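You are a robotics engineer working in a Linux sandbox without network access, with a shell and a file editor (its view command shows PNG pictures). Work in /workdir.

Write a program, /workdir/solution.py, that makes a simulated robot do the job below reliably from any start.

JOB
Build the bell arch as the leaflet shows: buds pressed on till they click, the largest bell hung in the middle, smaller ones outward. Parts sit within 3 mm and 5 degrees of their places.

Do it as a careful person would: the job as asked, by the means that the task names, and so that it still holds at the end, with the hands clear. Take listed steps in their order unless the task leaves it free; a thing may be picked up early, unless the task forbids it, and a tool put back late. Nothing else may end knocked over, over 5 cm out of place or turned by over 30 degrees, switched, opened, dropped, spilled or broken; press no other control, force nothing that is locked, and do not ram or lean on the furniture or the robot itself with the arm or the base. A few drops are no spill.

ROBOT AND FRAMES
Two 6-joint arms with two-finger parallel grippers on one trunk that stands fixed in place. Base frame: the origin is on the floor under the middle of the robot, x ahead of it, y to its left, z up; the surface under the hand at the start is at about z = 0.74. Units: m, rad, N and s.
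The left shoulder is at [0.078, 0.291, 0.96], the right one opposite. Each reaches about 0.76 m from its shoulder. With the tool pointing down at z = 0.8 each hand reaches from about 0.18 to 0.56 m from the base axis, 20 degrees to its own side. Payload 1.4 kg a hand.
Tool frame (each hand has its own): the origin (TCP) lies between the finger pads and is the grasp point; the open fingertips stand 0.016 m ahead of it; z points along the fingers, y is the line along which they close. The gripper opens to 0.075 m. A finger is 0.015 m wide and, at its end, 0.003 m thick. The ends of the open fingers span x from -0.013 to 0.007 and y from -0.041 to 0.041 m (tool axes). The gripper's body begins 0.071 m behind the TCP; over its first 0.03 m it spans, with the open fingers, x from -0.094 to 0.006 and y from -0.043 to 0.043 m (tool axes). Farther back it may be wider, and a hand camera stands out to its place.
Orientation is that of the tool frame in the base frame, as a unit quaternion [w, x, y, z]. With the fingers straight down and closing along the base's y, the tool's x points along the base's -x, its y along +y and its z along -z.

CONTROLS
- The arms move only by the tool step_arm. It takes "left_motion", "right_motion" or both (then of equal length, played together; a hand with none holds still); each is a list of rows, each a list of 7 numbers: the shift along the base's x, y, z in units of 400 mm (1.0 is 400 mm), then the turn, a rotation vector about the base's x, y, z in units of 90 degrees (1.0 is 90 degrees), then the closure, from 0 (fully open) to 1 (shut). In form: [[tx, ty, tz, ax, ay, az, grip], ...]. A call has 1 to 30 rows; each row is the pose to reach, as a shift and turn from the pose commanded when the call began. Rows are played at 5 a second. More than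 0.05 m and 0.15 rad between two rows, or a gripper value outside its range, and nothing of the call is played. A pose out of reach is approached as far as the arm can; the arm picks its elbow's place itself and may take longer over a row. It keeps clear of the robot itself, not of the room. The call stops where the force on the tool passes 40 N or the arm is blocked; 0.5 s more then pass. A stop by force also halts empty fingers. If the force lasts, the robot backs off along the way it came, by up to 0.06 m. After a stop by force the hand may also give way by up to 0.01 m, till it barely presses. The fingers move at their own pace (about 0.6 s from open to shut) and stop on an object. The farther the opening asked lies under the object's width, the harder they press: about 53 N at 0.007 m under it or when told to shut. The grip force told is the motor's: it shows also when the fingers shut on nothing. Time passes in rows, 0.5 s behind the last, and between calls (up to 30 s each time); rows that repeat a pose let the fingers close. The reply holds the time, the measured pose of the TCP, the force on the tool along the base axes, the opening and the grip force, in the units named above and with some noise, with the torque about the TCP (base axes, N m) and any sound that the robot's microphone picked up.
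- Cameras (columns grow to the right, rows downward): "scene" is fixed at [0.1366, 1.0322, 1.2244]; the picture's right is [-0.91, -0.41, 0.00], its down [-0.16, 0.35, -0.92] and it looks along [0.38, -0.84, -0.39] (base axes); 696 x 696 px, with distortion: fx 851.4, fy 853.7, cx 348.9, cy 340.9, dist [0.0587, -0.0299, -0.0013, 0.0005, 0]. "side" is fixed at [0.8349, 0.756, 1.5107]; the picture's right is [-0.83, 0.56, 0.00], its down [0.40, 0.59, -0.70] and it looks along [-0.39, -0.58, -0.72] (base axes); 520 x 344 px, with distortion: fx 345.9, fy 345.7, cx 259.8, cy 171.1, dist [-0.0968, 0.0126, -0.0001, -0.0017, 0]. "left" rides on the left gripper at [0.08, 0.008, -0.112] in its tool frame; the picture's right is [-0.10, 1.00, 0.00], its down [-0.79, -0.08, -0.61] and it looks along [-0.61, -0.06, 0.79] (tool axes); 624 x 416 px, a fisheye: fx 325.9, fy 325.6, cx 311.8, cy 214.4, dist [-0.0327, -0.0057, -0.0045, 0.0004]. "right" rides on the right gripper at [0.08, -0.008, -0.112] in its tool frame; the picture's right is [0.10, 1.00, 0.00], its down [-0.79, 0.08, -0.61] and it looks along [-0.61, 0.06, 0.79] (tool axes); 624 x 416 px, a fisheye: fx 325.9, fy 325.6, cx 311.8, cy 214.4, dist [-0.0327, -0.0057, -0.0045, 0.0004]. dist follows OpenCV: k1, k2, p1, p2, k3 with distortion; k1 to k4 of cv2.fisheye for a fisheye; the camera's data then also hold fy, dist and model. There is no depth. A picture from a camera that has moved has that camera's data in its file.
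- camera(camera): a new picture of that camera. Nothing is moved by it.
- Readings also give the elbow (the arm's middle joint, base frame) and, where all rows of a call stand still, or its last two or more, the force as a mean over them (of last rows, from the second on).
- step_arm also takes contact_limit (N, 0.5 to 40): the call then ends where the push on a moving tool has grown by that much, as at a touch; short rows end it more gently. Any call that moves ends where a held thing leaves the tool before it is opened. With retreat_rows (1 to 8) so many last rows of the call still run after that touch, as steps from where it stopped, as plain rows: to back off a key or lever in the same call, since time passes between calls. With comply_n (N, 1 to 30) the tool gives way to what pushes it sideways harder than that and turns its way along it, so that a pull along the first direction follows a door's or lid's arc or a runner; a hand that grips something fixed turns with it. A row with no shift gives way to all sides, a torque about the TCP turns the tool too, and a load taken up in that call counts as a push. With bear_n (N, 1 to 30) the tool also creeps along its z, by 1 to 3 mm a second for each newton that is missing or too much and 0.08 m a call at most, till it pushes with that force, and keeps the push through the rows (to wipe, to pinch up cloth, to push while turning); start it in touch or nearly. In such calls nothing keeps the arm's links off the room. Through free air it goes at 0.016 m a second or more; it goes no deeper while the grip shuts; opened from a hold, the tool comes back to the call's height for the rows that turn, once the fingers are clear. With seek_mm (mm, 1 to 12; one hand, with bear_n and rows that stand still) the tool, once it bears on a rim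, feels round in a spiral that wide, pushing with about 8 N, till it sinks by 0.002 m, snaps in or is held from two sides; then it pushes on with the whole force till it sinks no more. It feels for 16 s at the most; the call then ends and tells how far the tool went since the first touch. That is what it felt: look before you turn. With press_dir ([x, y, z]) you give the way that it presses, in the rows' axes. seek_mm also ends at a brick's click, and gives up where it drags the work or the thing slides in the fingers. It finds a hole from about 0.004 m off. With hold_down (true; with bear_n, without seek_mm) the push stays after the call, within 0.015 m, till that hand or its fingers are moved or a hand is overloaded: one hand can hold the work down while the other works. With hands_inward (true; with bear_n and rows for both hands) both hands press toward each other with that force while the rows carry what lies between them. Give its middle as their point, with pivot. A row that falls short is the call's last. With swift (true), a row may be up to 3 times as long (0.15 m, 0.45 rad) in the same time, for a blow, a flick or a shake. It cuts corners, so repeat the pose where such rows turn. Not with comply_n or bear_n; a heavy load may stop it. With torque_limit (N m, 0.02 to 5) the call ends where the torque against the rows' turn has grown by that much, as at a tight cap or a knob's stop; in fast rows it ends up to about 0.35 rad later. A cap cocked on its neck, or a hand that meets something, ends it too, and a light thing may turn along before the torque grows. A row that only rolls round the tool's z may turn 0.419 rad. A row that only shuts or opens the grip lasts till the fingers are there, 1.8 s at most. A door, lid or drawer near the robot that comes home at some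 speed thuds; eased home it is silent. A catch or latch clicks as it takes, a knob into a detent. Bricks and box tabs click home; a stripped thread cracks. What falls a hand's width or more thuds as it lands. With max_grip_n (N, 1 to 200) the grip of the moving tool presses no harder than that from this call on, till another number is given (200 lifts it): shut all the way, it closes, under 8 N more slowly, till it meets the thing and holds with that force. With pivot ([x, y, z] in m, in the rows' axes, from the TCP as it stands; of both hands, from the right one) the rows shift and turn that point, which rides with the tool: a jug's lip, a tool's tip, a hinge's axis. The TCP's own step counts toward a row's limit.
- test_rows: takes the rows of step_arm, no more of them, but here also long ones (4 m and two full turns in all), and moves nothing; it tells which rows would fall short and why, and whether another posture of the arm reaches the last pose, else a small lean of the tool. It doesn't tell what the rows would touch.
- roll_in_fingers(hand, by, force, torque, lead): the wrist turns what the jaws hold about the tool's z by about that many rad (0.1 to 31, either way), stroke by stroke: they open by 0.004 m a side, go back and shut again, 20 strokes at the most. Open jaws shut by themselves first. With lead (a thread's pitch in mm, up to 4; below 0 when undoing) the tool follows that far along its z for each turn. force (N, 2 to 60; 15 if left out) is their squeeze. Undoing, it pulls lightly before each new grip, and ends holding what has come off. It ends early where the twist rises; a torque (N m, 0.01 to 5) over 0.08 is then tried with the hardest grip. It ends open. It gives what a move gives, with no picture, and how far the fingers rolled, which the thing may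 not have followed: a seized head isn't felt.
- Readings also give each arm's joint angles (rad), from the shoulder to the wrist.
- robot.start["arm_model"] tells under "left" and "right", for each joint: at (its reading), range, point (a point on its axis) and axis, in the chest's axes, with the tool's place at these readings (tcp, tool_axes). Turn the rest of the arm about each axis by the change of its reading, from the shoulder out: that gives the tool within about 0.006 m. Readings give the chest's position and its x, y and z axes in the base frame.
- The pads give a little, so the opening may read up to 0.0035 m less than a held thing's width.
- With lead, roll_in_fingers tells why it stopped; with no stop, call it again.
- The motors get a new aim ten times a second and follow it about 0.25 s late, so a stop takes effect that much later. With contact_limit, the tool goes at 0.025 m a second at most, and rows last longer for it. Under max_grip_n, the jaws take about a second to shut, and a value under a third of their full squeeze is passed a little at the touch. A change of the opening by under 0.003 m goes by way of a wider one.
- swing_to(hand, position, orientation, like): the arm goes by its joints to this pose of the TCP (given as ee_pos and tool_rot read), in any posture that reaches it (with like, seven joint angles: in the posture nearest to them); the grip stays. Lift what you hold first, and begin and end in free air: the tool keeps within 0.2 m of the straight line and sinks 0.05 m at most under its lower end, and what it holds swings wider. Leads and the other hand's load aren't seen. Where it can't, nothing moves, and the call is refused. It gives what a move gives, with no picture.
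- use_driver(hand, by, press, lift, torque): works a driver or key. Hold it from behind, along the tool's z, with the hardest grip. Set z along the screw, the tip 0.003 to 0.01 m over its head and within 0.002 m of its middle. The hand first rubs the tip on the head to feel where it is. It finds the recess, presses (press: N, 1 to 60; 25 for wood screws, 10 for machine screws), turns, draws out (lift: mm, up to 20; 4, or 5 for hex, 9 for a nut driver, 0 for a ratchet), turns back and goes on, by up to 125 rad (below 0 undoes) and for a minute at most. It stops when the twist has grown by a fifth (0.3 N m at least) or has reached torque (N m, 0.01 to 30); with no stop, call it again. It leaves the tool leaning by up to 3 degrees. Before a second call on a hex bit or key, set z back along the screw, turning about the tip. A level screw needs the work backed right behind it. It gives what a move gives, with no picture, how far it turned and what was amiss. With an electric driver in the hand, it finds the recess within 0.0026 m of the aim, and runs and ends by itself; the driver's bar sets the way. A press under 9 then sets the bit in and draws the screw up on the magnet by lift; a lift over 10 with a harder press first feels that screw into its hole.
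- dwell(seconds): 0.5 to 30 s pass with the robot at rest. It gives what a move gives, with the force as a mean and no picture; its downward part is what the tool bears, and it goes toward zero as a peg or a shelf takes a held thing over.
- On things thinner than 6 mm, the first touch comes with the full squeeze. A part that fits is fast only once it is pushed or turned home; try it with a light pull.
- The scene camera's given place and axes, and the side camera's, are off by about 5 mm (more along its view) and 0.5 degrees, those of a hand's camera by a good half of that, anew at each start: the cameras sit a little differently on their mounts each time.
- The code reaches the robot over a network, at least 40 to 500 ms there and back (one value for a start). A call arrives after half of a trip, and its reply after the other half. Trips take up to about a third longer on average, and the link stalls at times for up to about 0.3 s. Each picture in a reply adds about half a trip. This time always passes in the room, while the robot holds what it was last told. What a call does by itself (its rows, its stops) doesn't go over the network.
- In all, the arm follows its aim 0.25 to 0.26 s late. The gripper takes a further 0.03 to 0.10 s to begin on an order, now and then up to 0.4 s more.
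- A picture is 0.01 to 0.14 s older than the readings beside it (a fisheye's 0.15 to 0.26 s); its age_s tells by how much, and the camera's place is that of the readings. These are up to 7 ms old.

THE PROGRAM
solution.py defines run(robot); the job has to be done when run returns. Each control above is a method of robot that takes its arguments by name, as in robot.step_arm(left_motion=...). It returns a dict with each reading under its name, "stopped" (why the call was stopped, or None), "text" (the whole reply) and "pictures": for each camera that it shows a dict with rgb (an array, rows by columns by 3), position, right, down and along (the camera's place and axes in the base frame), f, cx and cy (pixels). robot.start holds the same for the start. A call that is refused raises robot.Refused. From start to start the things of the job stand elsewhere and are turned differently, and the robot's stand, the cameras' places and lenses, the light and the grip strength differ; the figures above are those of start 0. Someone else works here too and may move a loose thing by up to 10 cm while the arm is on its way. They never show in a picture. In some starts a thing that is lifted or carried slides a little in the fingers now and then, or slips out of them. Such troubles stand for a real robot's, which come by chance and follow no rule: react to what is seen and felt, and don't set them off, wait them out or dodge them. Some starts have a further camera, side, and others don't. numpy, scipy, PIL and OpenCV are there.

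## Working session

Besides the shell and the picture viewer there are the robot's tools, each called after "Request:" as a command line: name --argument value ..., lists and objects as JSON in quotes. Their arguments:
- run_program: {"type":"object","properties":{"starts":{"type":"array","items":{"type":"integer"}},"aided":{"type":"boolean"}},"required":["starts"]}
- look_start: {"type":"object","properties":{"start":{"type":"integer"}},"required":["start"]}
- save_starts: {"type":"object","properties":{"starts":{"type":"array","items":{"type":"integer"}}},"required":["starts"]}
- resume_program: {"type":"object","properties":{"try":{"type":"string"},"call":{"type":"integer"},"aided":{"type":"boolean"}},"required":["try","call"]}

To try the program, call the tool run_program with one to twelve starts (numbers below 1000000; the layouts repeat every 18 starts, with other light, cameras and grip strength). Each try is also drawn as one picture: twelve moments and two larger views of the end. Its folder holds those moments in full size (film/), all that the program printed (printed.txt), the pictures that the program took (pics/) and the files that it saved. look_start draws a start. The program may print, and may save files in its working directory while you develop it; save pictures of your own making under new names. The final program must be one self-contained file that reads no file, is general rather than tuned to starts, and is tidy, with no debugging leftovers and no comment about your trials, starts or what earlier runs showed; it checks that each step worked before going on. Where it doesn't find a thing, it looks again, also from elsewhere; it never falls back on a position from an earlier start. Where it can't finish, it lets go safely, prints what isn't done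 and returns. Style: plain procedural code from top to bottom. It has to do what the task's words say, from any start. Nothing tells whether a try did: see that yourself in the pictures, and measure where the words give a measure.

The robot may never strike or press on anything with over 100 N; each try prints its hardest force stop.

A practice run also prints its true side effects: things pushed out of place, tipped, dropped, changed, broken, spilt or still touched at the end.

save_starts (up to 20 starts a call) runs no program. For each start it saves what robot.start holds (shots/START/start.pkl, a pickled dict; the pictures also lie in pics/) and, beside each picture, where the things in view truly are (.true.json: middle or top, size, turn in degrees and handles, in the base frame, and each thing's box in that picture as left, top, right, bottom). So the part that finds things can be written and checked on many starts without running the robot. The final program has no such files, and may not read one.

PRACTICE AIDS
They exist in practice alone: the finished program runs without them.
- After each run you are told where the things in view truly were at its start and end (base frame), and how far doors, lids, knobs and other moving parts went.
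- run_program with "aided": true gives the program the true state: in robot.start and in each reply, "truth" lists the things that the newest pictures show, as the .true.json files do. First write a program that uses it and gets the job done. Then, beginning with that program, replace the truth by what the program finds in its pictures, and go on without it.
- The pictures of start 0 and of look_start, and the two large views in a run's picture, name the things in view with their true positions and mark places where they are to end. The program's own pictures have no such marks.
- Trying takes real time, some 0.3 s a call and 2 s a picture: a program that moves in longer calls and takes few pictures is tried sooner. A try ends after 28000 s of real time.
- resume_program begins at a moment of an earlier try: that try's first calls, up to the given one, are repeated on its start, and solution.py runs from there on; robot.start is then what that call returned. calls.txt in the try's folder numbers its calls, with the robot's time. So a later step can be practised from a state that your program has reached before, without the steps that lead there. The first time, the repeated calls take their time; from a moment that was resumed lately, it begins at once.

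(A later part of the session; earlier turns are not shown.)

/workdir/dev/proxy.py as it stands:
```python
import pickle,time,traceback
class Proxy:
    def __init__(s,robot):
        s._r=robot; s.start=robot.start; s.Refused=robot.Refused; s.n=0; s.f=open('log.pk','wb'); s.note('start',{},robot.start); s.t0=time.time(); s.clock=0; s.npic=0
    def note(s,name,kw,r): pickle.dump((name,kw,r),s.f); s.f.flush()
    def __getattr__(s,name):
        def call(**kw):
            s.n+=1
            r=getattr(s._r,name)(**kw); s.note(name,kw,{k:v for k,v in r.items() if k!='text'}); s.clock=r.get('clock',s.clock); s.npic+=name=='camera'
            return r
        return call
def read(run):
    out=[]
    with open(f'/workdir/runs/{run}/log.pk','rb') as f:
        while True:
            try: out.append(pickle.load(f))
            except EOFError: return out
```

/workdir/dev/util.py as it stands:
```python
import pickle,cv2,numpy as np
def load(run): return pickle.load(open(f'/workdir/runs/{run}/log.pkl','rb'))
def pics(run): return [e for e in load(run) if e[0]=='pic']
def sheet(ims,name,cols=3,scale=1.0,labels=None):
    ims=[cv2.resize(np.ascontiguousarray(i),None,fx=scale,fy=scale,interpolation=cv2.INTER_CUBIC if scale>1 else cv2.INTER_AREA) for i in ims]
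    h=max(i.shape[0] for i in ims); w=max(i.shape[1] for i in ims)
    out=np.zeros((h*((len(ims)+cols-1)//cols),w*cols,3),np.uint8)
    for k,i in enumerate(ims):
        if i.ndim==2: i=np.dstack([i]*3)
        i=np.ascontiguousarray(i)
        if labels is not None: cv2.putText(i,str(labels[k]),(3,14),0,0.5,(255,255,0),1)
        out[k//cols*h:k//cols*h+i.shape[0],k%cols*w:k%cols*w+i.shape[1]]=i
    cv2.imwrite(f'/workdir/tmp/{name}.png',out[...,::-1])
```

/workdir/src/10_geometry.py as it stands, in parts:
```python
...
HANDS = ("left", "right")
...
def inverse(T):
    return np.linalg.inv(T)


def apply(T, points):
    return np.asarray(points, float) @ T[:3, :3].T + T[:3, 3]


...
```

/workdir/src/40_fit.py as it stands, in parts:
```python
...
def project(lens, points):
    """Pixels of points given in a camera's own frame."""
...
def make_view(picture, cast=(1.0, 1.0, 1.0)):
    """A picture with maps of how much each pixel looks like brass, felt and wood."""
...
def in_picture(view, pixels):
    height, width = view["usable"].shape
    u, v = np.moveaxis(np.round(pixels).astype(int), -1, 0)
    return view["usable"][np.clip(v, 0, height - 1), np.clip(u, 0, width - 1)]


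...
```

Request:
run_program --starts '[0,1,2,3,4,5,6,7,8]' --aided true

```text
start 0: the program ran to its end; ended at 92 s after 67 calls; force stops 0; side effects: none; picture: runs/005_start0/film.png
truly, at the start (base frame, m): rosewood plinth middle [0.481, 0.198, 0.775], turned -90.0 degrees; turned post middle [0.562, 0.586, 0.847], turned -155.0 degrees; turned post middle [0.398, -0.205, 0.847], turned -97.0 degrees; lintel middle [0.326, 0.198, 0.799], turned -90.0 degrees; tiny brass bell middle [0.311, -0.052, 0.78], turned -90.0 degrees; small brass bell middle [0.633, 0.5, 0.748], turned -94.0 degrees; medium brass bell middle [0.627, -0.156, 0.75], turned 82.0 degrees; large brass bell middle [0.446, 0.565, 0.789], turned -78.0 degrees; medium brass bell middle [0.419, 0.445, 0.786], turned -21.0 degrees; small brass bell middle [0.363, -0.058, 0.783], turned 144.0 degrees; tiny brass bell middle [0.343, -0.231, 0.78], turned 163.0 degrees; brass bud middle [0.555, 0.435, 0.778], turned 67.0 degrees; brass bud middle [0.282, -0.159, 0.778], turned -107.0 degrees; blue felt board middle [0.411, 0.198, 0.755], turned -90.0 degrees
truly, at the end (base frame, m): rosewood plinth middle [0.481, 0.198, 0.775], turned -90.0 degrees; turned post middle [0.562, 0.586, 0.847], turned -155.0 degrees; turned post middle [0.398, -0.205, 0.847], turned -97.0 degrees; lintel middle [0.326, 0.198, 0.799], turned -90.0 degrees; tiny brass bell middle [0.311, -0.052, 0.78], turned -90.0 degrees; small brass bell middle [0.633, 0.5, 0.748], turned -94.0 degrees; medium brass bell middle [0.627, -0.156, 0.75], turned 82.0 degrees; large brass bell middle [0.446, 0.565, 0.789], turned -78.0 degrees; medium brass bell middle [0.419, 0.445, 0.786], turned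 -21.0 degrees; small brass bell middle [0.363, -0.058, 0.783], turned 144.0 degrees; tiny brass bell middle [0.343, -0.231, 0.78], turned 163.0 degrees; brass bud middle [0.555, 0.435, 0.778], turned 67.0 degrees; brass bud middle [0.282, -0.159, 0.778], turned -107.0 degrees; blue felt board middle [0.411, 0.198, 0.755], turned -90.0 degrees; bell arch leaflet middle [0.75, 0.303, 0.873], turned -95.0 degrees
5:0.8 4:0.2 1:0.1 4:0.6 4:0.6 3:0.6 5:0.8 2:0.3 5:0.7 3:0.4

start 1: the program ran to its end; ended at 45 s after 30 calls; force stops 0; side effects: none; picture: runs/005_start1/film.png
truly, at the start (base frame, m): rosewood plinth middle [0.446, 0.08, 0.775], turned -87.0 degrees; turned post middle [0.428, 0.489, 0.847], turned -4.0 degrees; turned post middle [0.525, -0.202, 0.847], turned 152.0 degrees; lintel middle [0.292, 0.039, 0.79], turned 93.0 degrees; tiny brass bell middle [0.301, -0.189, 0.78], turned 151.0 degrees; small brass bell middle [0.346, 0.446, 0.783], turned -150.0 degrees; medium brass bell middle [0.417, -0.296, 0.786], turned 168.0 degrees; large brass bell middle [0.577, 0.35, 0.752], turned 75.0 degrees; medium brass bell middle [0.264, 0.414, 0.786], turned -101.0 degrees; small brass bell middle [0.592, -0.063, 0.748], turned -98.0 degrees; tiny brass bell middle [0.362, -0.299, 0.78], turned 160.0 degrees; brass bud middle [0.234, 0.307, 0.778], turned 89.0 degrees; brass bud middle [0.282, -0.324, 0.778], turned 61.0 degrees; blue felt board middle [0.376, 0.076, 0.755], turned -87.0 degrees
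truly, at the end (base frame, m): rosewood plinth middle [0.446, 0.08, 0.775], turned -87.0 degrees; turned post middle [0.428, 0.489, 0.847], turned -4.0 degrees; turned post middle [0.525, -0.202, 0.847], turned 152.0 degrees; lintel middle [0.292, 0.039, 0.79], turned 93.0 degrees; tiny brass bell middle [0.301, -0.189, 0.78], turned 151.0 degrees; small brass bell middle [0.346, 0.446, 0.783], turned -150.0 degrees; medium brass bell middle [0.417, -0.296, 0.786], turned 168.0 degrees; large brass bell middle [0.577, 0.35, 0.752], turned 75.0 degrees; medium brass bell middle [0.264, 0.414, 0.786], turned -101.0 degrees; small brass bell middle [0.592, -0.063, 0.748], turned -98.0 degrees; tiny brass bell middle [0.362, -0.299, 0.78], turned 160.0 degrees; brass bud middle [0.234, 0.307, 0.778], turned 89.0 degrees; brass bud middle [0.282, -0.324, 0.778], turned 61.0 degrees; blue felt board middle [0.376, 0.076, 0.755], turned -87.0 degrees

start 2: the program ran to its end; ended at 45 s after 30 calls; force stops 0; side effects: none; picture: runs/005_start2/film.png
truly, at the start (base frame, m): rosewood plinth middle [0.459, 0.2, 0.775], turned 101.0 degrees; turned post middle [0.526, 0.557, 0.847], turned 60.0 degrees; turned post middle [0.432, -0.178, 0.847], turned 116.0 degrees; lintel middle [0.29, 0.209, 0.799], turned -90.0 degrees; tiny brass bell middle [0.289, -0.066, 0.78], turned -146.0 degrees; small brass bell middle [0.286, 0.511, 0.783], turned 148.0 degrees; medium brass bell middle [0.492, -0.192, 0.786], turned 3.0 degrees; large brass bell middle [0.457, 0.701, 0.752], turned -4.0 degrees; medium brass bell middle [0.347, 0.562, 0.786], turned -80.0 degrees; small brass bell middle [0.274, -0.012, 0.783], turned 115.0 degrees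; tiny brass bell middle [0.355, -0.21, 0.78], turned -50.0 degrees; brass bud middle [0.426, 0.548, 0.778], turned 46.0 degrees; brass bud middle [0.568, -0.093, 0.75], turned 76.0 degrees; blue felt board middle [0.374, 0.21, 0.755], turned -90.0 degrees
truly, at the end (base frame, m): rosewood plinth middle [0.459, 0.2, 0.775], turned 101.0 degrees; turned post middle [0.526, 0.557, 0.847], turned 60.0 degrees; turned post middle [0.432, -0.178, 0.847], turned 116.0 degrees; lintel middle [0.29, 0.209, 0.799], turned -90.0 degrees; tiny brass bell middle [0.289, -0.066, 0.78], turned -146.0 degrees; small brass bell middle [0.286, 0.511, 0.783], turned 148.0 degrees; medium brass bell middle [0.492, -0.192, 0.786], turned 3.0 degrees; large brass bell middle [0.457, 0.701, 0.752], turned -4.0 degrees; medium brass bell middle [0.347, 0.562, 0.786], turned -80.0 degrees; small brass bell middle [0.274, -0.012, 0.783], turned 115.0 degrees; tiny brass bell middle [0.355, -0.21, 0.78], turned -50.0 degrees; brass bud middle [0.426, 0.548, 0.778], turned 46.0 degrees; brass bud middle [0.568, -0.093, 0.75], turned 76.0 degrees; blue felt board middle [0.374, 0.21, 0.755], turned -90.0 degrees

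start 3: the program ran to its end; ended at 47 s after 30 calls; force stops 0; side effects: none; picture: runs/005_start3/film.png
truly, at the start (base frame, m): rosewood plinth middle [0.383, 0.059, 0.775], turned -91.0 degrees; turned post middle [0.532, 0.236, 0.755], turned 27.0 degrees; turned post middle [0.298, -0.05, 0.847], turned 146.0 degrees; lintel middle [0.229, 0.062, 0.799], turned -91.0 degrees; tiny brass bell middle [0.185, -0.188, 0.78], turned -114.0 degrees; small brass bell middle [0.463, 0.469, 0.783], turned -12.0 degrees; medium brass bell middle [0.339, -0.332, 0.786], turned 92.0 degrees; large brass bell middle [0.37, 0.515, 0.777], turned -119.0 degrees; medium brass bell middle [0.205, 0.353, 0.786], turned -48.0 degrees; small brass bell middle [0.324, -0.184, 0.783], turned 37.0 degrees; tiny brass bell middle [0.273, -0.42, 0.747], turned -51.0 degrees; brass bud middle [0.271, 0.391, 0.778], turned 93.0 degrees; brass bud middle [0.481, -0.263, 0.76], turned -128.0 degrees; blue felt board middle [0.313, 0.06, 0.755], turned -91.0 degrees; bell arch leaflet middle [0.67, 0.253, 0.873], turned -74.0 degrees
truly, at the end (base frame, m): rosewood plinth middle [0.383, 0.059, 0.775], turned -91.0 degrees; turned post middle [0.532, 0.236, 0.755], turned 27.0 degrees; turned post middle [0.298, -0.05, 0.847], turned 146.0 degrees; lintel middle [0.229, 0.062, 0.799], turned -91.0 degrees; tiny brass bell middle [0.185, -0.188, 0.78], turned -114.0 degrees; small brass bell middle [0.463, 0.469, 0.783], turned -12.0 degrees; medium brass bell middle [0.339, -0.332, 0.786], turned 92.0 degrees; large brass bell middle [0.37, 0.515, 0.777], turned -119.0 degrees; medium brass bell middle [0.205, 0.353, 0.786], turned -48.0 degrees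; small brass bell middle [0.324, -0.184, 0.783], turned 37.0 degrees; tiny brass bell middle [0.273, -0.42, 0.747], turned -51.0 degrees; brass bud middle [0.271, 0.391, 0.778], turned 93.0 degrees; brass bud middle [0.481, -0.263, 0.76], turned -128.0 degrees; blue felt board middle [0.313, 0.06, 0.755], turned -91.0 degrees

start 4: the program ran to its end; ended at 50 s after 30 calls; force stops 0; side effects: none; picture: runs/005_start4/film.png
truly, at the start (base frame, m): rosewood plinth middle [0.453, 0.21, 0.775], turned -91.0 degrees; turned post middle [0.429, 0.545, 0.847], turned 162.0 degrees; turned post middle [0.49, -0.182, 0.847], turned 98.0 degrees; lintel middle [0.298, 0.241, 0.79], turned 94.0 degrees; tiny brass bell middle [0.279, -0.037, 0.78], turned -91.0 degrees; small brass bell middle [0.523, 0.533, 0.783], turned -98.0 degrees; medium brass bell middle [0.423, -0.172, 0.786], turned 30.0 degrees; large brass bell middle [0.456, 0.609, 0.789], turned 111.0 degrees; medium brass bell middle [0.385, 0.607, 0.786], turned 63.0 degrees; small brass bell middle [0.322, -0.004, 0.783], turned -179.0 degrees; tiny brass bell middle [0.399, -0.108, 0.78], turned -40.0 degrees; brass bud middle [0.381, 0.373, 0.778], turned -79.0 degrees; brass bud middle [0.318, -0.182, 0.778], turned 101.0 degrees; blue felt board middle [0.383, 0.211, 0.755], turned -91.0 degrees
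truly, at the end (base frame, m): rosewood plinth middle [0.453, 0.21, 0.775], turned -91.0 degrees; turned post middle [0.429, 0.545, 0.847], turned 162.0 degrees; turned post middle [0.49, -0.182, 0.847], turned 98.0 degrees; lintel middle [0.298, 0.241, 0.79], turned 94.0 degrees; tiny brass bell middle [0.279, -0.037, 0.78], turned -91.0 degrees; small brass bell middle [0.523, 0.533, 0.783], turned -98.0 degrees; medium brass bell middle [0.423, -0.172, 0.786], turned 30.0 degrees; large brass bell middle [0.456, 0.609, 0.789], turned 111.0 degrees; medium brass bell middle [0.385, 0.607, 0.786], turned 63.0 degrees; small brass bell middle [0.322, -0.004, 0.783], turned -179.0 degrees; tiny brass bell middle [0.399, -0.108, 0.78], turned -40.0 degrees; brass bud middle [0.381, 0.373, 0.778], turned -79.0 degrees; brass bud middle [0.318, -0.182, 0.778], turned 101.0 degrees; blue felt board middle [0.383, 0.211, 0.755], turned -91.0 degrees

start 5: the program ran to its end; ended at 92 s after 68 calls; force stops 0; side effects: none; picture: runs/005_start5/film.png
truly, at the start (base frame, m): rosewood plinth middle [0.547, 0.086, 0.775], turned -90.0 degrees; turned post middle [0.473, 0.354, 0.847], turned -161.0 degrees; turned post middle [0.4, -0.321, 0.847], turned 96.0 degrees; lintel middle [0.396, 0.136, 0.79], turned 87.0 degrees; tiny brass bell middle [0.376, -0.164, 0.78], turned -90.0 degrees; small brass bell middle [0.635, 0.383, 0.783], turned -166.0 degrees; medium brass bell middle [0.618, -0.299, 0.786], turned -2.0 degrees; large brass bell middle [0.431, 0.486, 0.789], turned 157.0 degrees; medium brass bell middle [0.342, 0.39, 0.786], turned 34.0 degrees; small brass bell middle [0.631, -0.032, 0.783], turned -33.0 degrees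; tiny brass bell middle [0.439, -0.267, 0.78], turned -114.0 degrees; brass bud middle [0.524, 0.369, 0.778], turned -36.0 degrees; brass bud middle [0.525, -0.188, 0.778], turned 112.0 degrees; blue felt board middle [0.477, 0.086, 0.755], turned -90.0 degrees
truly, at the end (base frame, m): rosewood plinth middle [0.547, 0.086, 0.775], turned -90.0 degrees; turned post middle [0.473, 0.354, 0.847], turned -161.0 degrees; turned post middle [0.4, -0.321, 0.847], turned 96.0 degrees; lintel middle [0.396, 0.136, 0.79], turned 87.0 degrees; tiny brass bell middle [0.376, -0.164, 0.78], turned -90.0 degrees; small brass bell middle [0.635, 0.383, 0.783], turned -166.0 degrees; medium brass bell middle [0.618, -0.299, 0.786], turned -2.0 degrees; large brass bell middle [0.431, 0.486, 0.789], turned 157.0 degrees; medium brass bell middle [0.342, 0.39, 0.786], turned 34.0 degrees; small brass bell middle [0.631, -0.032, 0.783], turned -33.0 degrees; tiny brass bell middle [0.439, -0.267, 0.78], turned -114.0 degrees; brass bud middle [0.524, 0.369, 0.778], turned -36.0 degrees; brass bud middle [0.525, -0.188, 0.778], turned 112.0 degrees; blue felt board middle [0.477, 0.086, 0.755], turned -90.0 degrees
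5:1.4 5:1.7 4:0.5 5:1.2 1:0.1 3:0.2 4:0.1 3:0.5 5:0.7 2:0.1

start 6: the program ran to its end; ended at 42 s after 30 calls; force stops 0; side effects: none; picture: runs/005_start6/film.png
truly, at the start (base frame, m): rosewood plinth middle [0.479, 0.091, 0.775], turned -91.0 degrees; turned post middle [0.368, 0.451, 0.847], turned 4.0 degrees; turned post middle [0.605, -0.265, 0.83], turned 6.0 degrees; lintel middle [0.324, 0.093, 0.799], turned -91.0 degrees; tiny brass bell middle [0.279, -0.181, 0.78], turned -167.0 degrees; small brass bell middle [0.267, 0.418, 0.783], turned 11.0 degrees; medium brass bell middle [0.399, -0.162, 0.786], turned 55.0 degrees; large brass bell middle [0.494, 0.583, 0.752], turned 175.0 degrees; medium brass bell middle [0.384, 0.38, 0.786], turned 99.0 degrees; small brass bell middle [0.392, 0.026, 0.783], turned -30.0 degrees; tiny brass bell middle [0.438, -0.25, 0.78], turned -122.0 degrees; brass bud middle [0.383, 0.557, 0.75], turned -5.0 degrees; brass bud middle [0.408, -0.33, 0.778], turned -107.0 degrees; blue felt board middle [0.409, 0.092, 0.755], turned -91.0 degrees
truly, at the end (base frame, m): rosewood plinth middle [0.479, 0.091, 0.775], turned -91.0 degrees; turned post middle [0.368, 0.451, 0.847], turned 4.0 degrees; turned post middle [0.605, -0.265, 0.83], turned 6.0 degrees; lintel middle [0.324, 0.093, 0.799], turned -91.0 degrees; tiny brass bell middle [0.279, -0.181, 0.78], turned -167.0 degrees; small brass bell middle [0.267, 0.418, 0.783], turned 11.0 degrees; medium brass bell middle [0.399, -0.162, 0.786], turned 55.0 degrees; large brass bell middle [0.494, 0.583, 0.752], turned 175.0 degrees; medium brass bell middle [0.384, 0.38, 0.786], turned 99.0 degrees; small brass bell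 middle [0.392, 0.026, 0.783], turned -30.0 degrees; tiny brass bell middle [0.438, -0.25, 0.78], turned -122.0 degrees; brass bud middle [0.383, 0.557, 0.75], turned -5.0 degrees; brass bud middle [0.408, -0.33, 0.778], turned -107.0 degrees; blue felt board middle [0.409, 0.092, 0.755], turned -91.0 degrees

start 7: the program ran to its end; ended at 45 s after 30 calls; force stops 0; side effects: none; picture: runs/005_start7/film.png
truly, at the start (base frame, m): rosewood plinth middle [0.614, 0.083, 0.772], turned 8.0 degrees; turned post middle [0.475, 0.512, 0.847], turned 15.0 degrees; turned post middle [0.587, -0.062, 0.83], turned -52.0 degrees; lintel middle [0.328, 0.206, 0.799], turned -90.0 degrees; tiny brass bell middle [0.314, -0.044, 0.78], turned -90.0 degrees; small brass bell middle [0.529, 0.546, 0.783], turned -1.0 degrees; medium brass bell middle [0.512, -0.277, 0.75], turned 176.0 degrees; large brass bell middle [0.48, 0.383, 0.789], turned 30.0 degrees; medium brass bell middle [0.392, 0.474, 0.786], turned 38.0 degrees; small brass bell middle [0.367, -0.074, 0.783], turned -4.0 degrees; tiny brass bell middle [0.406, -0.154, 0.78], turned -134.0 degrees; brass bud middle [0.49, 0.296, 0.778], turned 128.0 degrees; brass bud middle [0.445, -0.069, 0.778], turned 55.0 degrees; blue felt board middle [0.412, 0.207, 0.755], turned -90.0 degrees
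truly, at the end (base frame, m): rosewood plinth middle [0.614, 0.083, 0.772], turned 8.0 degrees; turned post middle [0.475, 0.512, 0.847], turned 15.0 degrees; turned post middle [0.587, -0.062, 0.83], turned -52.0 degrees; lintel middle [0.328, 0.206, 0.799], turned -90.0 degrees; tiny brass bell middle [0.314, -0.044, 0.78], turned -90.0 degrees; small brass bell middle [0.529, 0.546, 0.783], turned -1.0 degrees; medium brass bell middle [0.512, -0.277, 0.75], turned 176.0 degrees; large brass bell middle [0.48, 0.383, 0.789], turned 30.0 degrees; medium brass bell middle [0.392, 0.474, 0.786], turned 38.0 degrees; small brass bell middle [0.367, -0.074, 0.783], turned -4.0 degrees; tiny brass bell middle [0.406, -0.154, 0.78], turned -134.0 degrees; brass bud middle [0.49, 0.296, 0.778], turned 128.0 degrees; brass bud middle [0.445, -0.069, 0.778], turned 55.0 degrees; blue felt board middle [0.412, 0.207, 0.755], turned -90.0 degrees

start 8: the program ran to its end; ended at 50 s after 30 calls; force stops 0; side effects: none; picture: runs/005_start8/film.png
truly, at the start (base frame, m): rosewood plinth middle [0.389, 0.246, 0.775], turned -88.0 degrees; turned post middle [0.541, 0.192, 0.755], turned 33.0 degrees; turned post middle [0.232, -0.01, 0.847], turned 88.0 degrees; lintel middle [0.235, 0.241, 0.799], turned -88.0 degrees; tiny brass bell middle [0.233, -0.108, 0.78], turned 14.0 degrees; small brass bell middle [0.266, 0.657, 0.783], turned -23.0 degrees; medium brass bell middle [0.442, -0.072, 0.786], turned 179.0 degrees; large brass bell middle [0.193, 0.619, 0.789], turned 103.0 degrees; medium brass bell middle [0.283, 0.59, 0.786], turned 164.0 degrees; small brass bell middle [0.306, -0.007, 0.783], turned -88.0 degrees; tiny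 brass bell middle [0.27, -0.15, 0.78], turned 23.0 degrees; brass bud middle [0.374, 0.525, 0.778], turned -126.0 degrees; brass bud middle [0.324, -0.155, 0.778], turned -120.0 degrees; blue felt board middle [0.319, 0.244, 0.755], turned -88.0 degrees
truly, at the end (base frame, m): rosewood plinth middle [0.389, 0.246, 0.775], turned -88.0 degrees; turned post middle [0.541, 0.192, 0.755], turned 33.0 degrees; turned post middle [0.232, -0.01, 0.847], turned 88.0 degrees; lintel middle [0.235, 0.241, 0.799], turned -88.0 degrees; tiny brass bell middle [0.233, -0.108, 0.78], turned 14.0 degrees; small brass bell middle [0.266, 0.657, 0.783], turned -23.0 degrees; medium brass bell middle [0.442, -0.072, 0.786], turned 179.0 degrees; large brass bell middle [0.193, 0.619, 0.789], turned 103.0 degrees; medium brass bell middle [0.283, 0.59, 0.786], turned 164.0 degrees; small brass bell middle [0.306, -0.007, 0.783], turned -88.0 degrees; tiny brass bell middle [0.27, -0.15, 0.78], turned 23.0 degrees; brass bud middle [0.374, 0.525, 0.778], turned -126.0 degrees; brass bud middle [0.324, -0.155, 0.778], turned -120.0 degrees; blue felt board middle [0.319, 0.244, 0.755], turned -88.0 degrees
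```

```bash
cd /workdir; ls runs; df -h . | tail -1; du -sh runs
```

```text
002_start9
003_start10
003_start15
003_start9
004_start1
004_start15
004_start17
004_start5
004_start9
005_start0
005_start1
005_start2
005_start3
005_start4
005_start5
005_start6
005_start7
005_start8
/dev/vda        252G  2.1G   80G   3% /
565M	runs
```

Request:
run_program --starts '[11,12,13,14,16,17]' --aided true

```text
start 11: the program ran to its end; ended at 45 s after 30 calls; force stops 0; side effects: none; picture: runs/006_start11/film.png
truly, at the start (base frame, m): rosewood plinth middle [0.441, 0.044, 0.775], turned -87.0 degrees; turned post middle [0.531, 0.204, 0.83], turned 172.0 degrees; turned post middle [0.648, -0.187, 0.755], turned 92.0 degrees; lintel middle [0.278, 0.012, 0.792], turned 105.0 degrees; tiny brass bell middle [0.283, -0.214, 0.78], turned -87.0 degrees; small brass bell middle [0.354, 0.381, 0.783], turned -75.0 degrees; medium brass bell middle [0.521, -0.297, 0.786], turned 66.0 degrees; large brass bell middle [0.298, 0.361, 0.789], turned -93.0 degrees; medium brass bell middle [0.394, 0.273, 0.786], turned -108.0 degrees; small brass bell middle [0.238, -0.217, 0.783], turned 86.0 degrees; tiny brass bell middle [0.327, -0.384, 0.78], turned 17.0 degrees; brass bud middle [0.257, 0.418, 0.778], turned -139.0 degrees; brass bud middle [0.341, -0.336, 0.778], turned 3.0 degrees; blue felt board middle [0.371, 0.041, 0.755], turned -87.0 degrees
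truly, at the end (base frame, m): rosewood plinth middle [0.441, 0.044, 0.775], turned -87.0 degrees; turned post middle [0.531, 0.204, 0.83], turned 172.0 degrees; turned post middle [0.648, -0.187, 0.755], turned 92.0 degrees; lintel middle [0.278, 0.012, 0.792], turned 105.0 degrees; tiny brass bell middle [0.283, -0.214, 0.78], turned -87.0 degrees; small brass bell middle [0.354, 0.381, 0.783], turned -75.0 degrees; medium brass bell middle [0.521, -0.297, 0.786], turned 66.0 degrees; large brass bell middle [0.298, 0.361, 0.789], turned -93.0 degrees; medium brass bell middle [0.394, 0.273, 0.786], turned -108.0 degrees; small brass bell middle [0.238, -0.217, 0.783], turned 86.0 degrees; tiny brass bell middle [0.327, -0.384, 0.78], turned 17.0 degrees; brass bud middle [0.257, 0.418, 0.778], turned -139.0 degrees; brass bud middle [0.341, -0.336, 0.778], turned 3.0 degrees; blue felt board middle [0.371, 0.041, 0.755], turned -87.0 degrees

start 12: the program ran to its end; ended at 51 s after 30 calls; force stops 0; side effects: none; picture: runs/006_start12/film.png
truly, at the start (base frame, m): rosewood plinth middle [0.533, 0.196, 0.775], turned -89.0 degrees; turned post middle [0.452, 0.169, 0.847], turned 98.0 degrees; turned post middle [0.66, -0.124, 0.83], turned -17.0 degrees; lintel middle [0.379, 0.193, 0.799], turned -89.0 degrees; tiny brass bell middle [0.321, 0.036, 0.78], turned -55.0 degrees; small brass bell middle [0.61, 0.439, 0.783], turned 106.0 degrees; medium brass bell middle [0.692, -0.017, 0.75], turned -84.0 degrees; large brass bell middle [0.422, 0.45, 0.789], turned -1.0 degrees; medium brass bell middle [0.373, 0.602, 0.786], turned 132.0 degrees; small brass bell middle [0.361, -0.065, 0.783], turned 16.0 degrees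; tiny brass bell middle [0.489, -0.224, 0.78], turned 174.0 degrees; brass bud middle [0.471, 0.511, 0.778], turned 130.0 degrees; brass bud middle [0.528, -0.164, 0.778], turned -56.0 degrees; blue felt board middle [0.463, 0.194, 0.755], turned -89.0 degrees
truly, at the end (base frame, m): rosewood plinth middle [0.533, 0.196, 0.775], turned -89.0 degrees; turned post middle [0.452, 0.169, 0.847], turned 98.0 degrees; turned post middle [0.66, -0.124, 0.83], turned -17.0 degrees; lintel middle [0.379, 0.193, 0.799], turned -89.0 degrees; tiny brass bell middle [0.321, 0.036, 0.78], turned -55.0 degrees; small brass bell middle [0.61, 0.439, 0.783], turned 106.0 degrees; medium brass bell middle [0.692, -0.017, 0.75], turned -84.0 degrees; large brass bell middle [0.422, 0.45, 0.789], turned -1.0 degrees; medium brass bell middle [0.373, 0.602, 0.786], turned 132.0 degrees; small brass bell middle [0.361, -0.065, 0.783], turned 16.0 degrees; tiny brass bell middle [0.489, -0.224, 0.78], turned 174.0 degrees; brass bud middle [0.471, 0.511, 0.778], turned 130.0 degrees; brass bud middle [0.528, -0.164, 0.778], turned -56.0 degrees; blue felt board middle [0.463, 0.194, 0.755], turned -89.0 degrees

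start 13: the program ran to its end; ended at 52 s after 30 calls; force stops 0; side effects: none; picture: runs/006_start13/film.png
truly, at the start (base frame, m): rosewood plinth middle [0.494, 0.048, 0.775], turned -90.0 degrees; turned post middle [0.662, 0.219, 0.807], turned -54.0 degrees; turned post middle [0.619, -0.054, 0.83], turned -23.0 degrees; lintel middle [0.34, 0.048, 0.799], turned -90.0 degrees; tiny brass bell middle [0.34, -0.283, 0.78], turned 165.0 degrees; small brass bell middle [0.574, 0.463, 0.783], turned 51.0 degrees; medium brass bell middle [0.474, -0.322, 0.786], turned 178.0 degrees; large brass bell middle [0.636, 0.315, 0.759], turned 78.0 degrees; medium brass bell middle [0.327, 0.428, 0.786], turned -128.0 degrees; small brass bell middle [0.293, -0.344, 0.783], turned 2.0 degrees; tiny brass bell middle [0.4, -0.326, 0.78], turned 64.0 degrees; brass bud middle [0.438, 0.268, 0.778], turned -98.0 degrees; brass bud middle [0.57, -0.372, 0.778], turned 2.0 degrees; blue felt board middle [0.424, 0.048, 0.755], turned -90.0 degrees
truly, at the end (base frame, m): rosewood plinth middle [0.494, 0.048, 0.775], turned -90.0 degrees; turned post middle [0.662, 0.219, 0.807], turned -54.0 degrees; turned post middle [0.619, -0.054, 0.83], turned -23.0 degrees; lintel middle [0.34, 0.048, 0.799], turned -90.0 degrees; tiny brass bell middle [0.34, -0.283, 0.78], turned 165.0 degrees; small brass bell middle [0.574, 0.463, 0.783], turned 51.0 degrees; medium brass bell middle [0.474, -0.322, 0.786], turned 178.0 degrees; large brass bell middle [0.636, 0.315, 0.759], turned 78.0 degrees; medium brass bell middle [0.327, 0.428, 0.786], turned -128.0 degrees; small brass bell middle [0.293, -0.344, 0.783], turned 2.0 degrees; tiny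 brass bell middle [0.4, -0.326, 0.78], turned 64.0 degrees; brass bud middle [0.438, 0.268, 0.778], turned -98.0 degrees; brass bud middle [0.57, -0.372, 0.778], turned 2.0 degrees; blue felt board middle [0.424, 0.048, 0.755], turned -90.0 degrees

start 14: the program ran to its end; ended at 79 s after 55 calls; force stops 0; side effects: none; picture: runs/006_start14/film.png
truly, at the start (base frame, m): rosewood plinth middle [0.589, 0.158, 0.775], turned 88.0 degrees; turned post middle [0.443, 0.311, 0.847], turned 93.0 degrees; turned post middle [0.472, -0.059, 0.847], turned 109.0 degrees; lintel middle [0.344, 0.145, 0.79], turned 91.0 degrees; tiny brass bell middle [0.366, -0.075, 0.78], turned -91.0 degrees; small brass bell middle [0.387, 0.511, 0.783], turned 26.0 degrees; medium brass bell middle [0.619, -0.232, 0.786], turned -42.0 degrees; large brass bell middle [0.461, 0.587, 0.789], turned -38.0 degrees; medium brass bell middle [0.384, 0.39, 0.786], turned -91.0 degrees; small brass bell middle [0.481, 0.046, 0.783], turned -94.0 degrees; tiny brass bell middle [0.522, -0.21, 0.78], turned -179.0 degrees; brass bud middle [0.607, 0.501, 0.778], turned -46.0 degrees; brass bud middle [0.466, -0.25, 0.778], turned 83.0 degrees; blue felt board middle [0.468, 0.174, 0.755], turned -91.0 degrees
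truly, at the end (base frame, m): rosewood plinth middle [0.589, 0.158, 0.775], turned 88.0 degrees; turned post middle [0.443, 0.311, 0.847], turned 93.0 degrees; turned post middle [0.472, -0.059, 0.847], turned 109.0 degrees; lintel middle [0.344, 0.145, 0.79], turned 91.0 degrees; tiny brass bell middle [0.366, -0.075, 0.78], turned -91.0 degrees; small brass bell middle [0.387, 0.511, 0.783], turned 26.0 degrees; medium brass bell middle [0.619, -0.232, 0.786], turned -42.0 degrees; large brass bell middle [0.461, 0.587, 0.789], turned -38.0 degrees; medium brass bell middle [0.384, 0.39, 0.786], turned -91.0 degrees; small brass bell middle [0.481, 0.046, 0.783], turned -94.0 degrees; tiny brass bell middle [0.522, -0.21, 0.78], turned -179.0 degrees; brass bud middle [0.607, 0.501, 0.778], turned -46.0 degrees; brass bud middle [0.466, -0.25, 0.778], turned 83.0 degrees; blue felt board middle [0.468, 0.174, 0.755], turned -91.0 degrees; bell arch leaflet middle [0.788, 0.178, 0.873], turned -84.0 degrees
3:0.2 1:0.4 4:0.6 1:0.1 4:0.5 1:0.4 2:0.5 2:0.6 5:0.1 1:0.1

start 16: the program ran to its end; ended at 95 s after 69 calls; force stops 0; side effects: none; picture: runs/006_start16/film.png
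truly, at the start (base frame, m): rosewood plinth middle [0.394, 0.248, 0.775], turned -90.0 degrees; turned post middle [0.377, 0.781, 0.754], turned -7.0 degrees; turned post middle [0.302, 0.144, 0.847], turned -78.0 degrees; lintel middle [0.24, 0.248, 0.799], turned -90.0 degrees; tiny brass bell middle [0.227, 0.022, 0.78], turned 91.0 degrees; small brass bell middle [0.242, 0.622, 0.783], turned 30.0 degrees; medium brass bell middle [0.269, -0.133, 0.786], turned 33.0 degrees; large brass bell middle [0.36, 0.568, 0.789], turned 145.0 degrees; medium brass bell middle [0.194, 0.559, 0.786], turned -82.0 degrees; small brass bell middle [0.323, 0.014, 0.783], turned -178.0 degrees; tiny brass bell middle [0.373, -0.11, 0.78], turned 84.0 degrees; brass bud middle [0.508, 0.432, 0.751], turned -89.0 degrees; brass bud middle [0.36, -0.035, 0.778], turned -101.0 degrees; blue felt board middle [0.324, 0.248, 0.755], turned -90.0 degrees; bell arch leaflet middle [0.621, 0.448, 0.873], turned -90.0 degrees
truly, at the end (base frame, m): rosewood plinth middle [0.394, 0.248, 0.775], turned -90.0 degrees; turned post middle [0.377, 0.781, 0.754], turned -7.0 degrees; turned post middle [0.302, 0.144, 0.847], turned -78.0 degrees; lintel middle [0.24, 0.248, 0.799], turned -90.0 degrees; tiny brass bell middle [0.227, 0.022, 0.78], turned 91.0 degrees; small brass bell middle [0.242, 0.622, 0.783], turned 30.0 degrees; medium brass bell middle [0.269, -0.133, 0.786], turned 33.0 degrees; large brass bell middle [0.36, 0.568, 0.789], turned 145.0 degrees; medium brass bell middle [0.194, 0.559, 0.786], turned -82.0 degrees; small brass bell middle [0.323, 0.014, 0.783], turned -178.0 degrees; tiny brass bell middle [0.373, -0.11, 0.78], turned 84.0 degrees; brass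 bud middle [0.508, 0.432, 0.751], turned -89.0 degrees; brass bud middle [0.36, -0.035, 0.778], turned -101.0 degrees; blue felt board middle [0.324, 0.248, 0.755], turned -90.0 degrees; bell arch leaflet middle [0.621, 0.448, 0.873], turned -90.0 degrees
5:0.4 5:1.7 5:0.9 4:0.2 4:0.3 2:0.7 3:0.3 5:1.7 2:0.2 3:0.4

start 17: the program ran to its end; ended at 96 s after 63 calls; force stops 0; side effects: none; picture: runs/006_start17/film.png
truly, at the start (base frame, m): rosewood plinth middle [0.376, 0.201, 0.775], turned -89.0 degrees; turned post middle [0.445, 0.592, 0.847], turned 163.0 degrees; turned post middle [0.519, 0.092, 0.83], turned 34.0 degrees; lintel middle [0.221, 0.199, 0.799], turned -89.0 degrees; tiny brass bell middle [0.193, -0.018, 0.78], turned 54.0 degrees; small brass bell middle [0.244, 0.453, 0.783], turned 79.0 degrees; medium brass bell middle [0.53, -0.178, 0.75], turned -98.0 degrees; large brass bell middle [0.376, 0.693, 0.752], turned 6.0 degrees; medium brass bell middle [0.415, 0.536, 0.786], turned 145.0 degrees; small brass bell middle [0.289, -0.05, 0.783], turned -89.0 degrees; tiny brass bell middle [0.37, -0.155, 0.78], turned -46.0 degrees; brass bud middle [0.335, 0.529, 0.778], turned 33.0 degrees; brass bud middle [0.251, -0.207, 0.778], turned 61.0 degrees; blue felt board middle [0.306, 0.201, 0.755], turned -89.0 degrees; bell arch leaflet middle [0.638, 0.372, 0.873], turned -95.0 degrees
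truly, at the end (base frame, m): rosewood plinth middle [0.376, 0.201, 0.775], turned -89.0 degrees; turned post middle [0.445, 0.592, 0.847], turned 163.0 degrees; turned post middle [0.519, 0.092, 0.83], turned 34.0 degrees; lintel middle [0.221, 0.199, 0.799], turned -89.0 degrees; tiny brass bell middle [0.193, -0.018, 0.78], turned 54.0 degrees; small brass bell middle [0.244, 0.453, 0.783], turned 79.0 degrees; medium brass bell middle [0.53, -0.178, 0.75], turned -98.0 degrees; large brass bell middle [0.376, 0.693, 0.752], turned 6.0 degrees; medium brass bell middle [0.415, 0.536, 0.786], turned 145.0 degrees; small brass bell middle [0.289, -0.05, 0.783], turned -89.0 degrees; tiny brass bell middle [0.37, -0.155, 0.78], turned -46.0 degrees; brass bud middle [0.335, 0.529, 0.778], turned 33.0 degrees; brass bud middle [0.251, -0.207, 0.778], turned 61.0 degrees; blue felt board middle [0.306, 0.201, 0.755], turned -89.0 degrees; bell arch leaflet middle [0.638, 0.372, 0.873], turned -95.0 degrees
4:0.1 1:0.1 5:1.1 2:0.2 3:0.5 1:0.5 5:0.3 4:0.5 5:0.5 2:0.6
```

```bash
cd /workdir/dev
cat > surv.py <<'EOF'
from lib import *
RUNS={int(d.split('start')[1]):os.path.basename(d) for d in glob.glob('/workdir/runs/00[56]_*')}
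def survey_data(n):
    L=read(RUNS[n]); out=[]; truth={}
    for i,e in enumerate(L):
        if e[0]=='view': h=e[1]['hand']; out.append((h,e[2],L[i+1][2]['pictures'][h]))
        if isinstance(e[2],dict):
            for t in e[2].get('truth',[]): truth[(t['name'],tuple(t['centre']))]=t
    return L[0][2],out,list(truth.values())
if __name__=='__main__':
    s,out,truth=survey_data(int(sys.argv[1]))
    sheet([p['rgb'][::-1,::-1] if h in HANDS else cv2.resize(p['rgb'],(416*p['rgb'].shape[1]//p['rgb'].shape[0],416))[:,:624] for h,a,p in out],'a',4,0.8)
EOF
python surv.py 7
```

```text
(no output)
```

View /workdir/tmp/a.png

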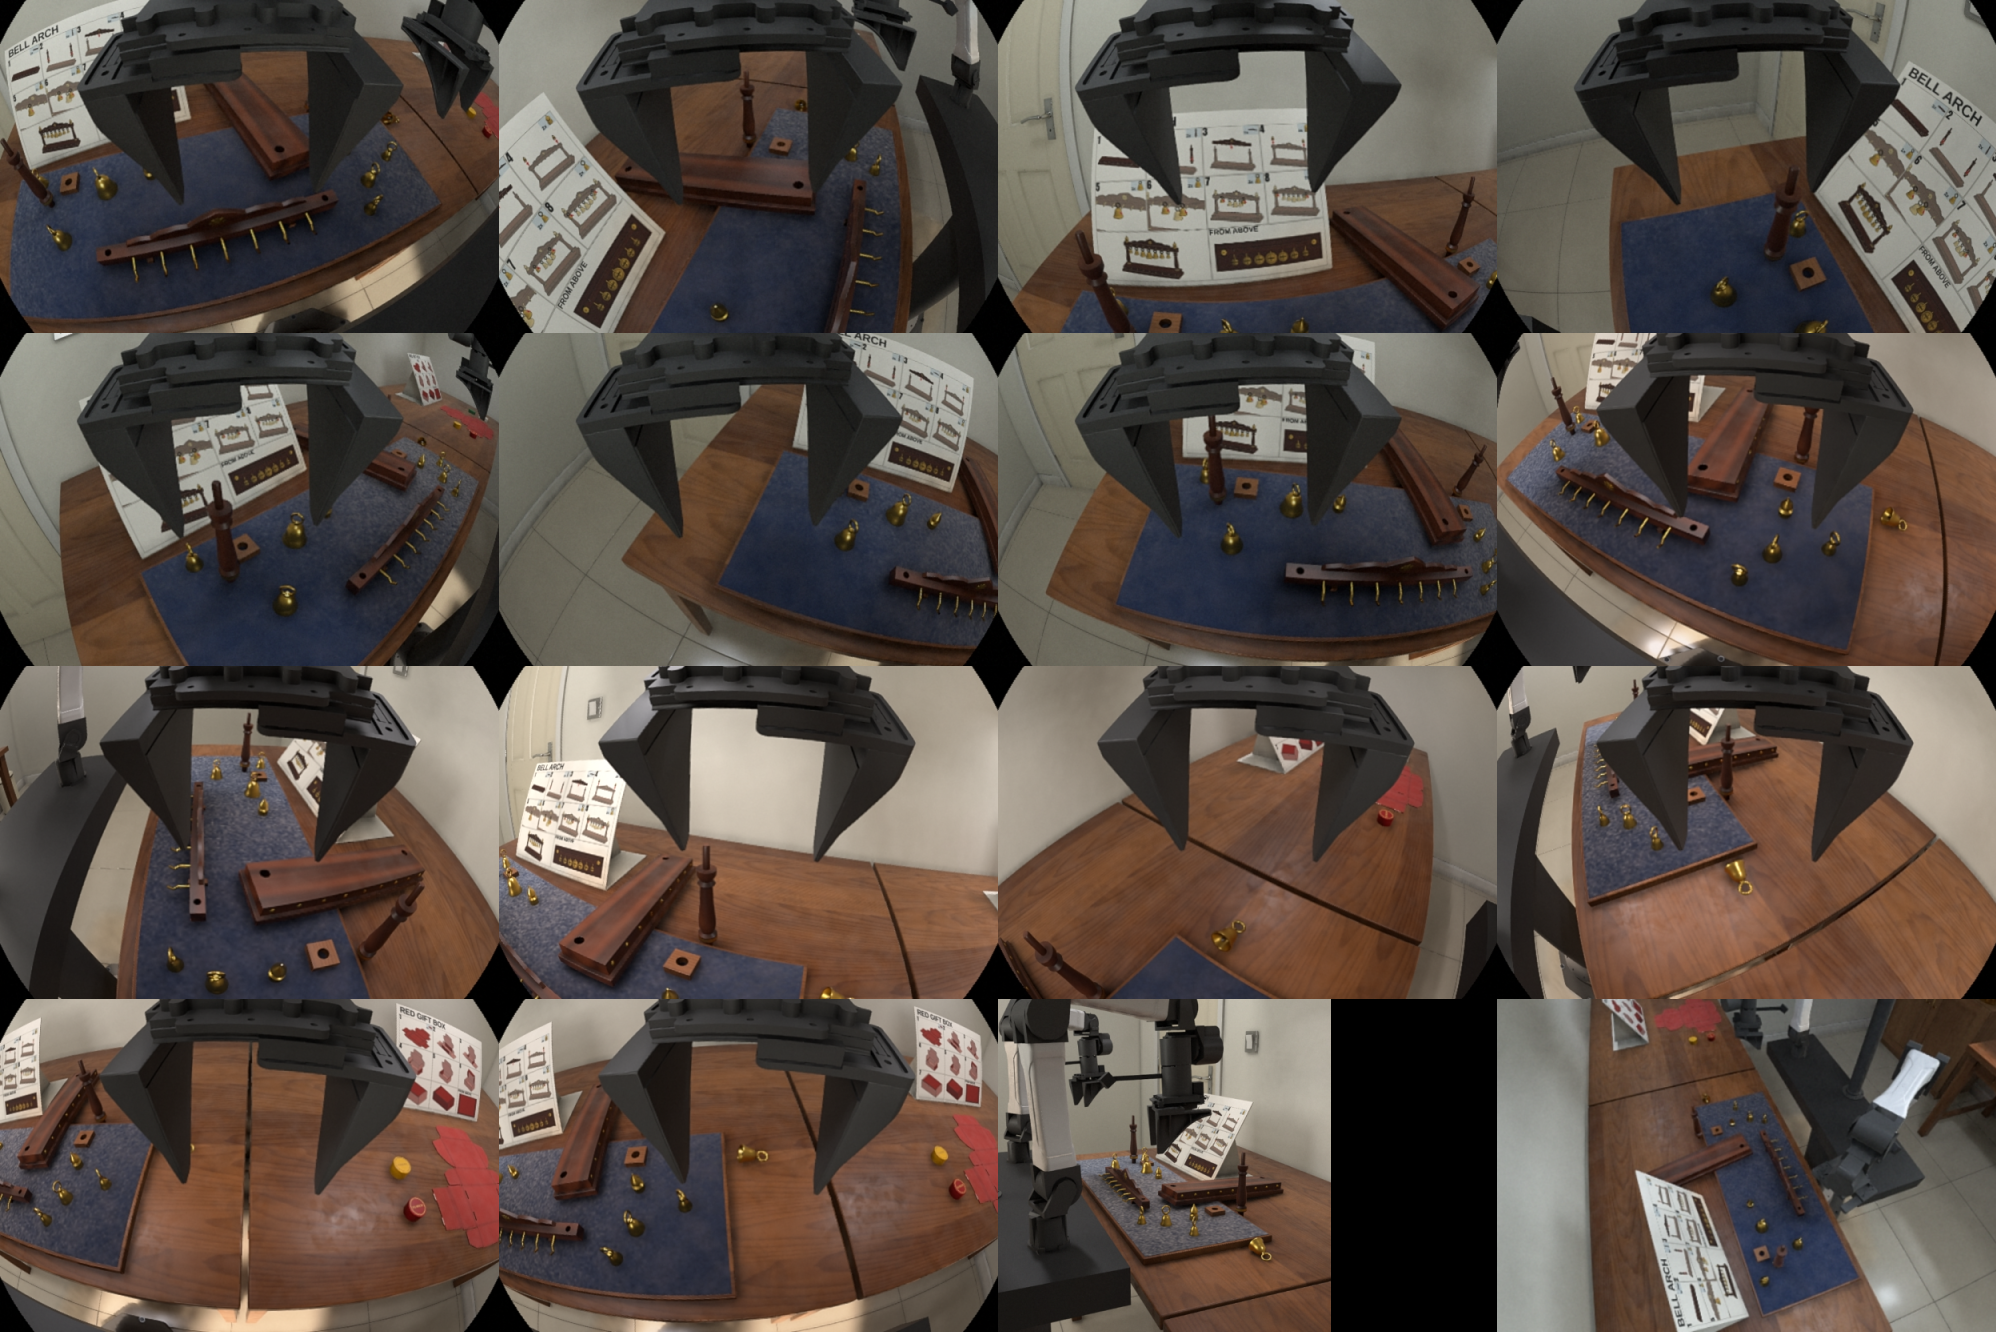

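```bash
cd /workdir/dev; cat > t7.py <<'EOF'
from surv import *
for n in sorted(RUNS):
    s,out,truth=survey_data(n); line=f'{n:2d}'
    for h in HANDS:
        G=[];F=[];W=[]
        for hh,a,p in out:
            if hh!=h: continue
            L=np.log(cv2.GaussianBlur(p['rgb'].astype(np.float32),(0,0),2)+4); A=L[...,0]-L[...,1]; B=L[...,1]-L[...,2]
            G.append((A[360:400,260:360].mean(),B[360:400,260:360].mean(),np.exp(L[360:400,260:360].mean())))
            b=[t for t in truth if 'board' in t['name']][0]['centre']
            g=np.stack(np.meshgrid(np.arange(-.1,.1,.005),np.arange(-.36,.36,.005),[.003]),-1).reshape(-1,3)+b
            v=make_view(p); u=project(v['lens'],apply(inverse(v['T']),g)); ok=in_picture(v,u)&(u[:,1]<190); u=u[ok].astype(int)
            if len(u)>300: F.append((np.median(A[u[:,1],u[:,0]]),np.median(B[u[:,1],u[:,0]])))
        G=np.array(G); F=np.array(F); line+=f' | grey {G.mean(0)} sd {G.std(0)} felt {F.min(0)}..{F.max(0)}'
    print(line)
EOF
python t7.py
```

```text
 0 | grey [ 0.    0.06 63.72] sd [0.01 0.01 6.34] felt [-0.13 -0.24]..[0.29 0.15] | grey [ 0.    0.02 53.19] sd [0.01 0.02 9.77] felt [-0.1  -0.26]..[0.24 0.08]
 1 | grey [ 0.05  0.09 56.6 ] sd [ 0.02  0.01 19.  ] felt [-0.07 -0.21]..[-0.03 -0.15] | grey [-0.01  0.06 46.21] sd [ 0.04  0.03 10.77] felt [-0.17 -0.31]..[0.4  0.24]
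 2 | grey [ 0.03  0.06 52.36] sd [0.01 0.01 6.21] felt [-0.09 -0.25]..[ 0.03 -0.12] | grey [ 0.01  0.06 50.  ] sd [0.02 0.02 7.46] felt [-0.11 -0.24]..[0.31 0.16]
 3 | grey [ 0.07  0.07 43.85] sd [0.01 0.01 6.4 ] felt [ 0.   -0.14]..[0.31 0.07] | grey [ 0.11  0.12 49.23] sd [0.04 0.03 7.09] felt [-0.03 -0.22]..[0.23 0.11]
 4 | grey [ 0.08  0.14 49.81] sd [0.   0.01 5.85] felt [-0.05 -0.19]..[0.36 0.22] | grey [ 0.04  0.09 36.61] sd [0.02 0.02 6.8 ] felt [-0.09 -0.24]..[0.37 0.22]
 5 | grey [ 0.06  0.12 47.79] sd [0.01 0.01 3.56] felt [-0.07 -0.21]..[0.33 0.19] | grey [ 0.06  0.11 43.27] sd [0.02 0.01 7.16] felt [-0.07 -0.22]..[ 0.03 -0.03]
 6 | grey [ 0.02  0.07 47.31] sd [0.02 0.02 8.11] felt [-0.06 -0.15]..[0.36 0.22] | grey [ 0.04  0.1  41.19] sd [0.03 0.02 8.27] felt [-0.1  -0.23]..[0.24 0.15]
 7 | grey [-0.02  0.02 39.7 ] sd [0.01 0.   4.86] felt [-0.16 -0.32]..[0.26 0.11] | grey [ 0.06  0.05 42.66] sd [0.02 0.01 6.6 ] felt [-0.  -0.2]..[ 0.04 -0.08]
 8 | grey [ 0.05  0.03 51.52] sd [0.01 0.01 6.7 ] felt [-0.08 -0.28]..[0.3  0.03] | grey [ 0.07  0.07 45.  ] sd [0.02 0.02 8.18] felt [-0.04 -0.23]..[0.36 0.15]
11 | grey [ 0.05  0.12 50.11] sd [0.01 0.   6.28] felt [-0.03 -0.15]..[ 0.02 -0.05] | grey [ 0.05  0.07 44.72] sd [0.01 0.01 7.38] felt [-0.07 -0.25]..[0.42 0.21]
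12 | grey [-0.    0.02 43.22] sd [0.01 0.01 5.51] felt [-0.12 -0.29]..[0.2  0.07] | grey [ 0.04  0.07 42.05] sd [0.02 0.02 8.71] felt [-0.06 -0.21]..[0.29 0.14]
13 | grey [-0.03 -0.04 43.26] sd [0.02 0.02 5.66] felt [-0.11 -0.29]..[0.3  0.11] | grey [-0.06 -0.07 51.2 ] sd [0.02 0.02 8.49] felt [-0.18 -0.36]..[ 0.02 -0.12]
14 | grey [ 0.06  0.15 43.94] sd [0.01 0.01 6.7 ] felt [-0.07 -0.19]..[-0.   -0.05] | grey [ 0.04  0.13 47.1 ] sd [ 0.02  0.02 10.41] felt [-0.1 -0.2]..[-0.05 -0.1 ]
16 | grey [ 0.13  0.11 47.22] sd [0.01 0.01 7.14] felt [ 0.02 -0.19]..[0.45 0.2 ] | grey [ 0.    0.02 47.84] sd [0.02 0.01 7.74] felt [-0.07 -0.25]..[0.39 0.15]
17 | grey [ 0.04  0.11 45.33] sd [0.02 0.01 4.39] felt [-0.09 -0.21]..[0.32 0.17] | grey [ 0.12  0.15 52.67] sd [ 0.01  0.01 16.44] felt [-0.   -0.17]..[ 0.04 -0.07]
```

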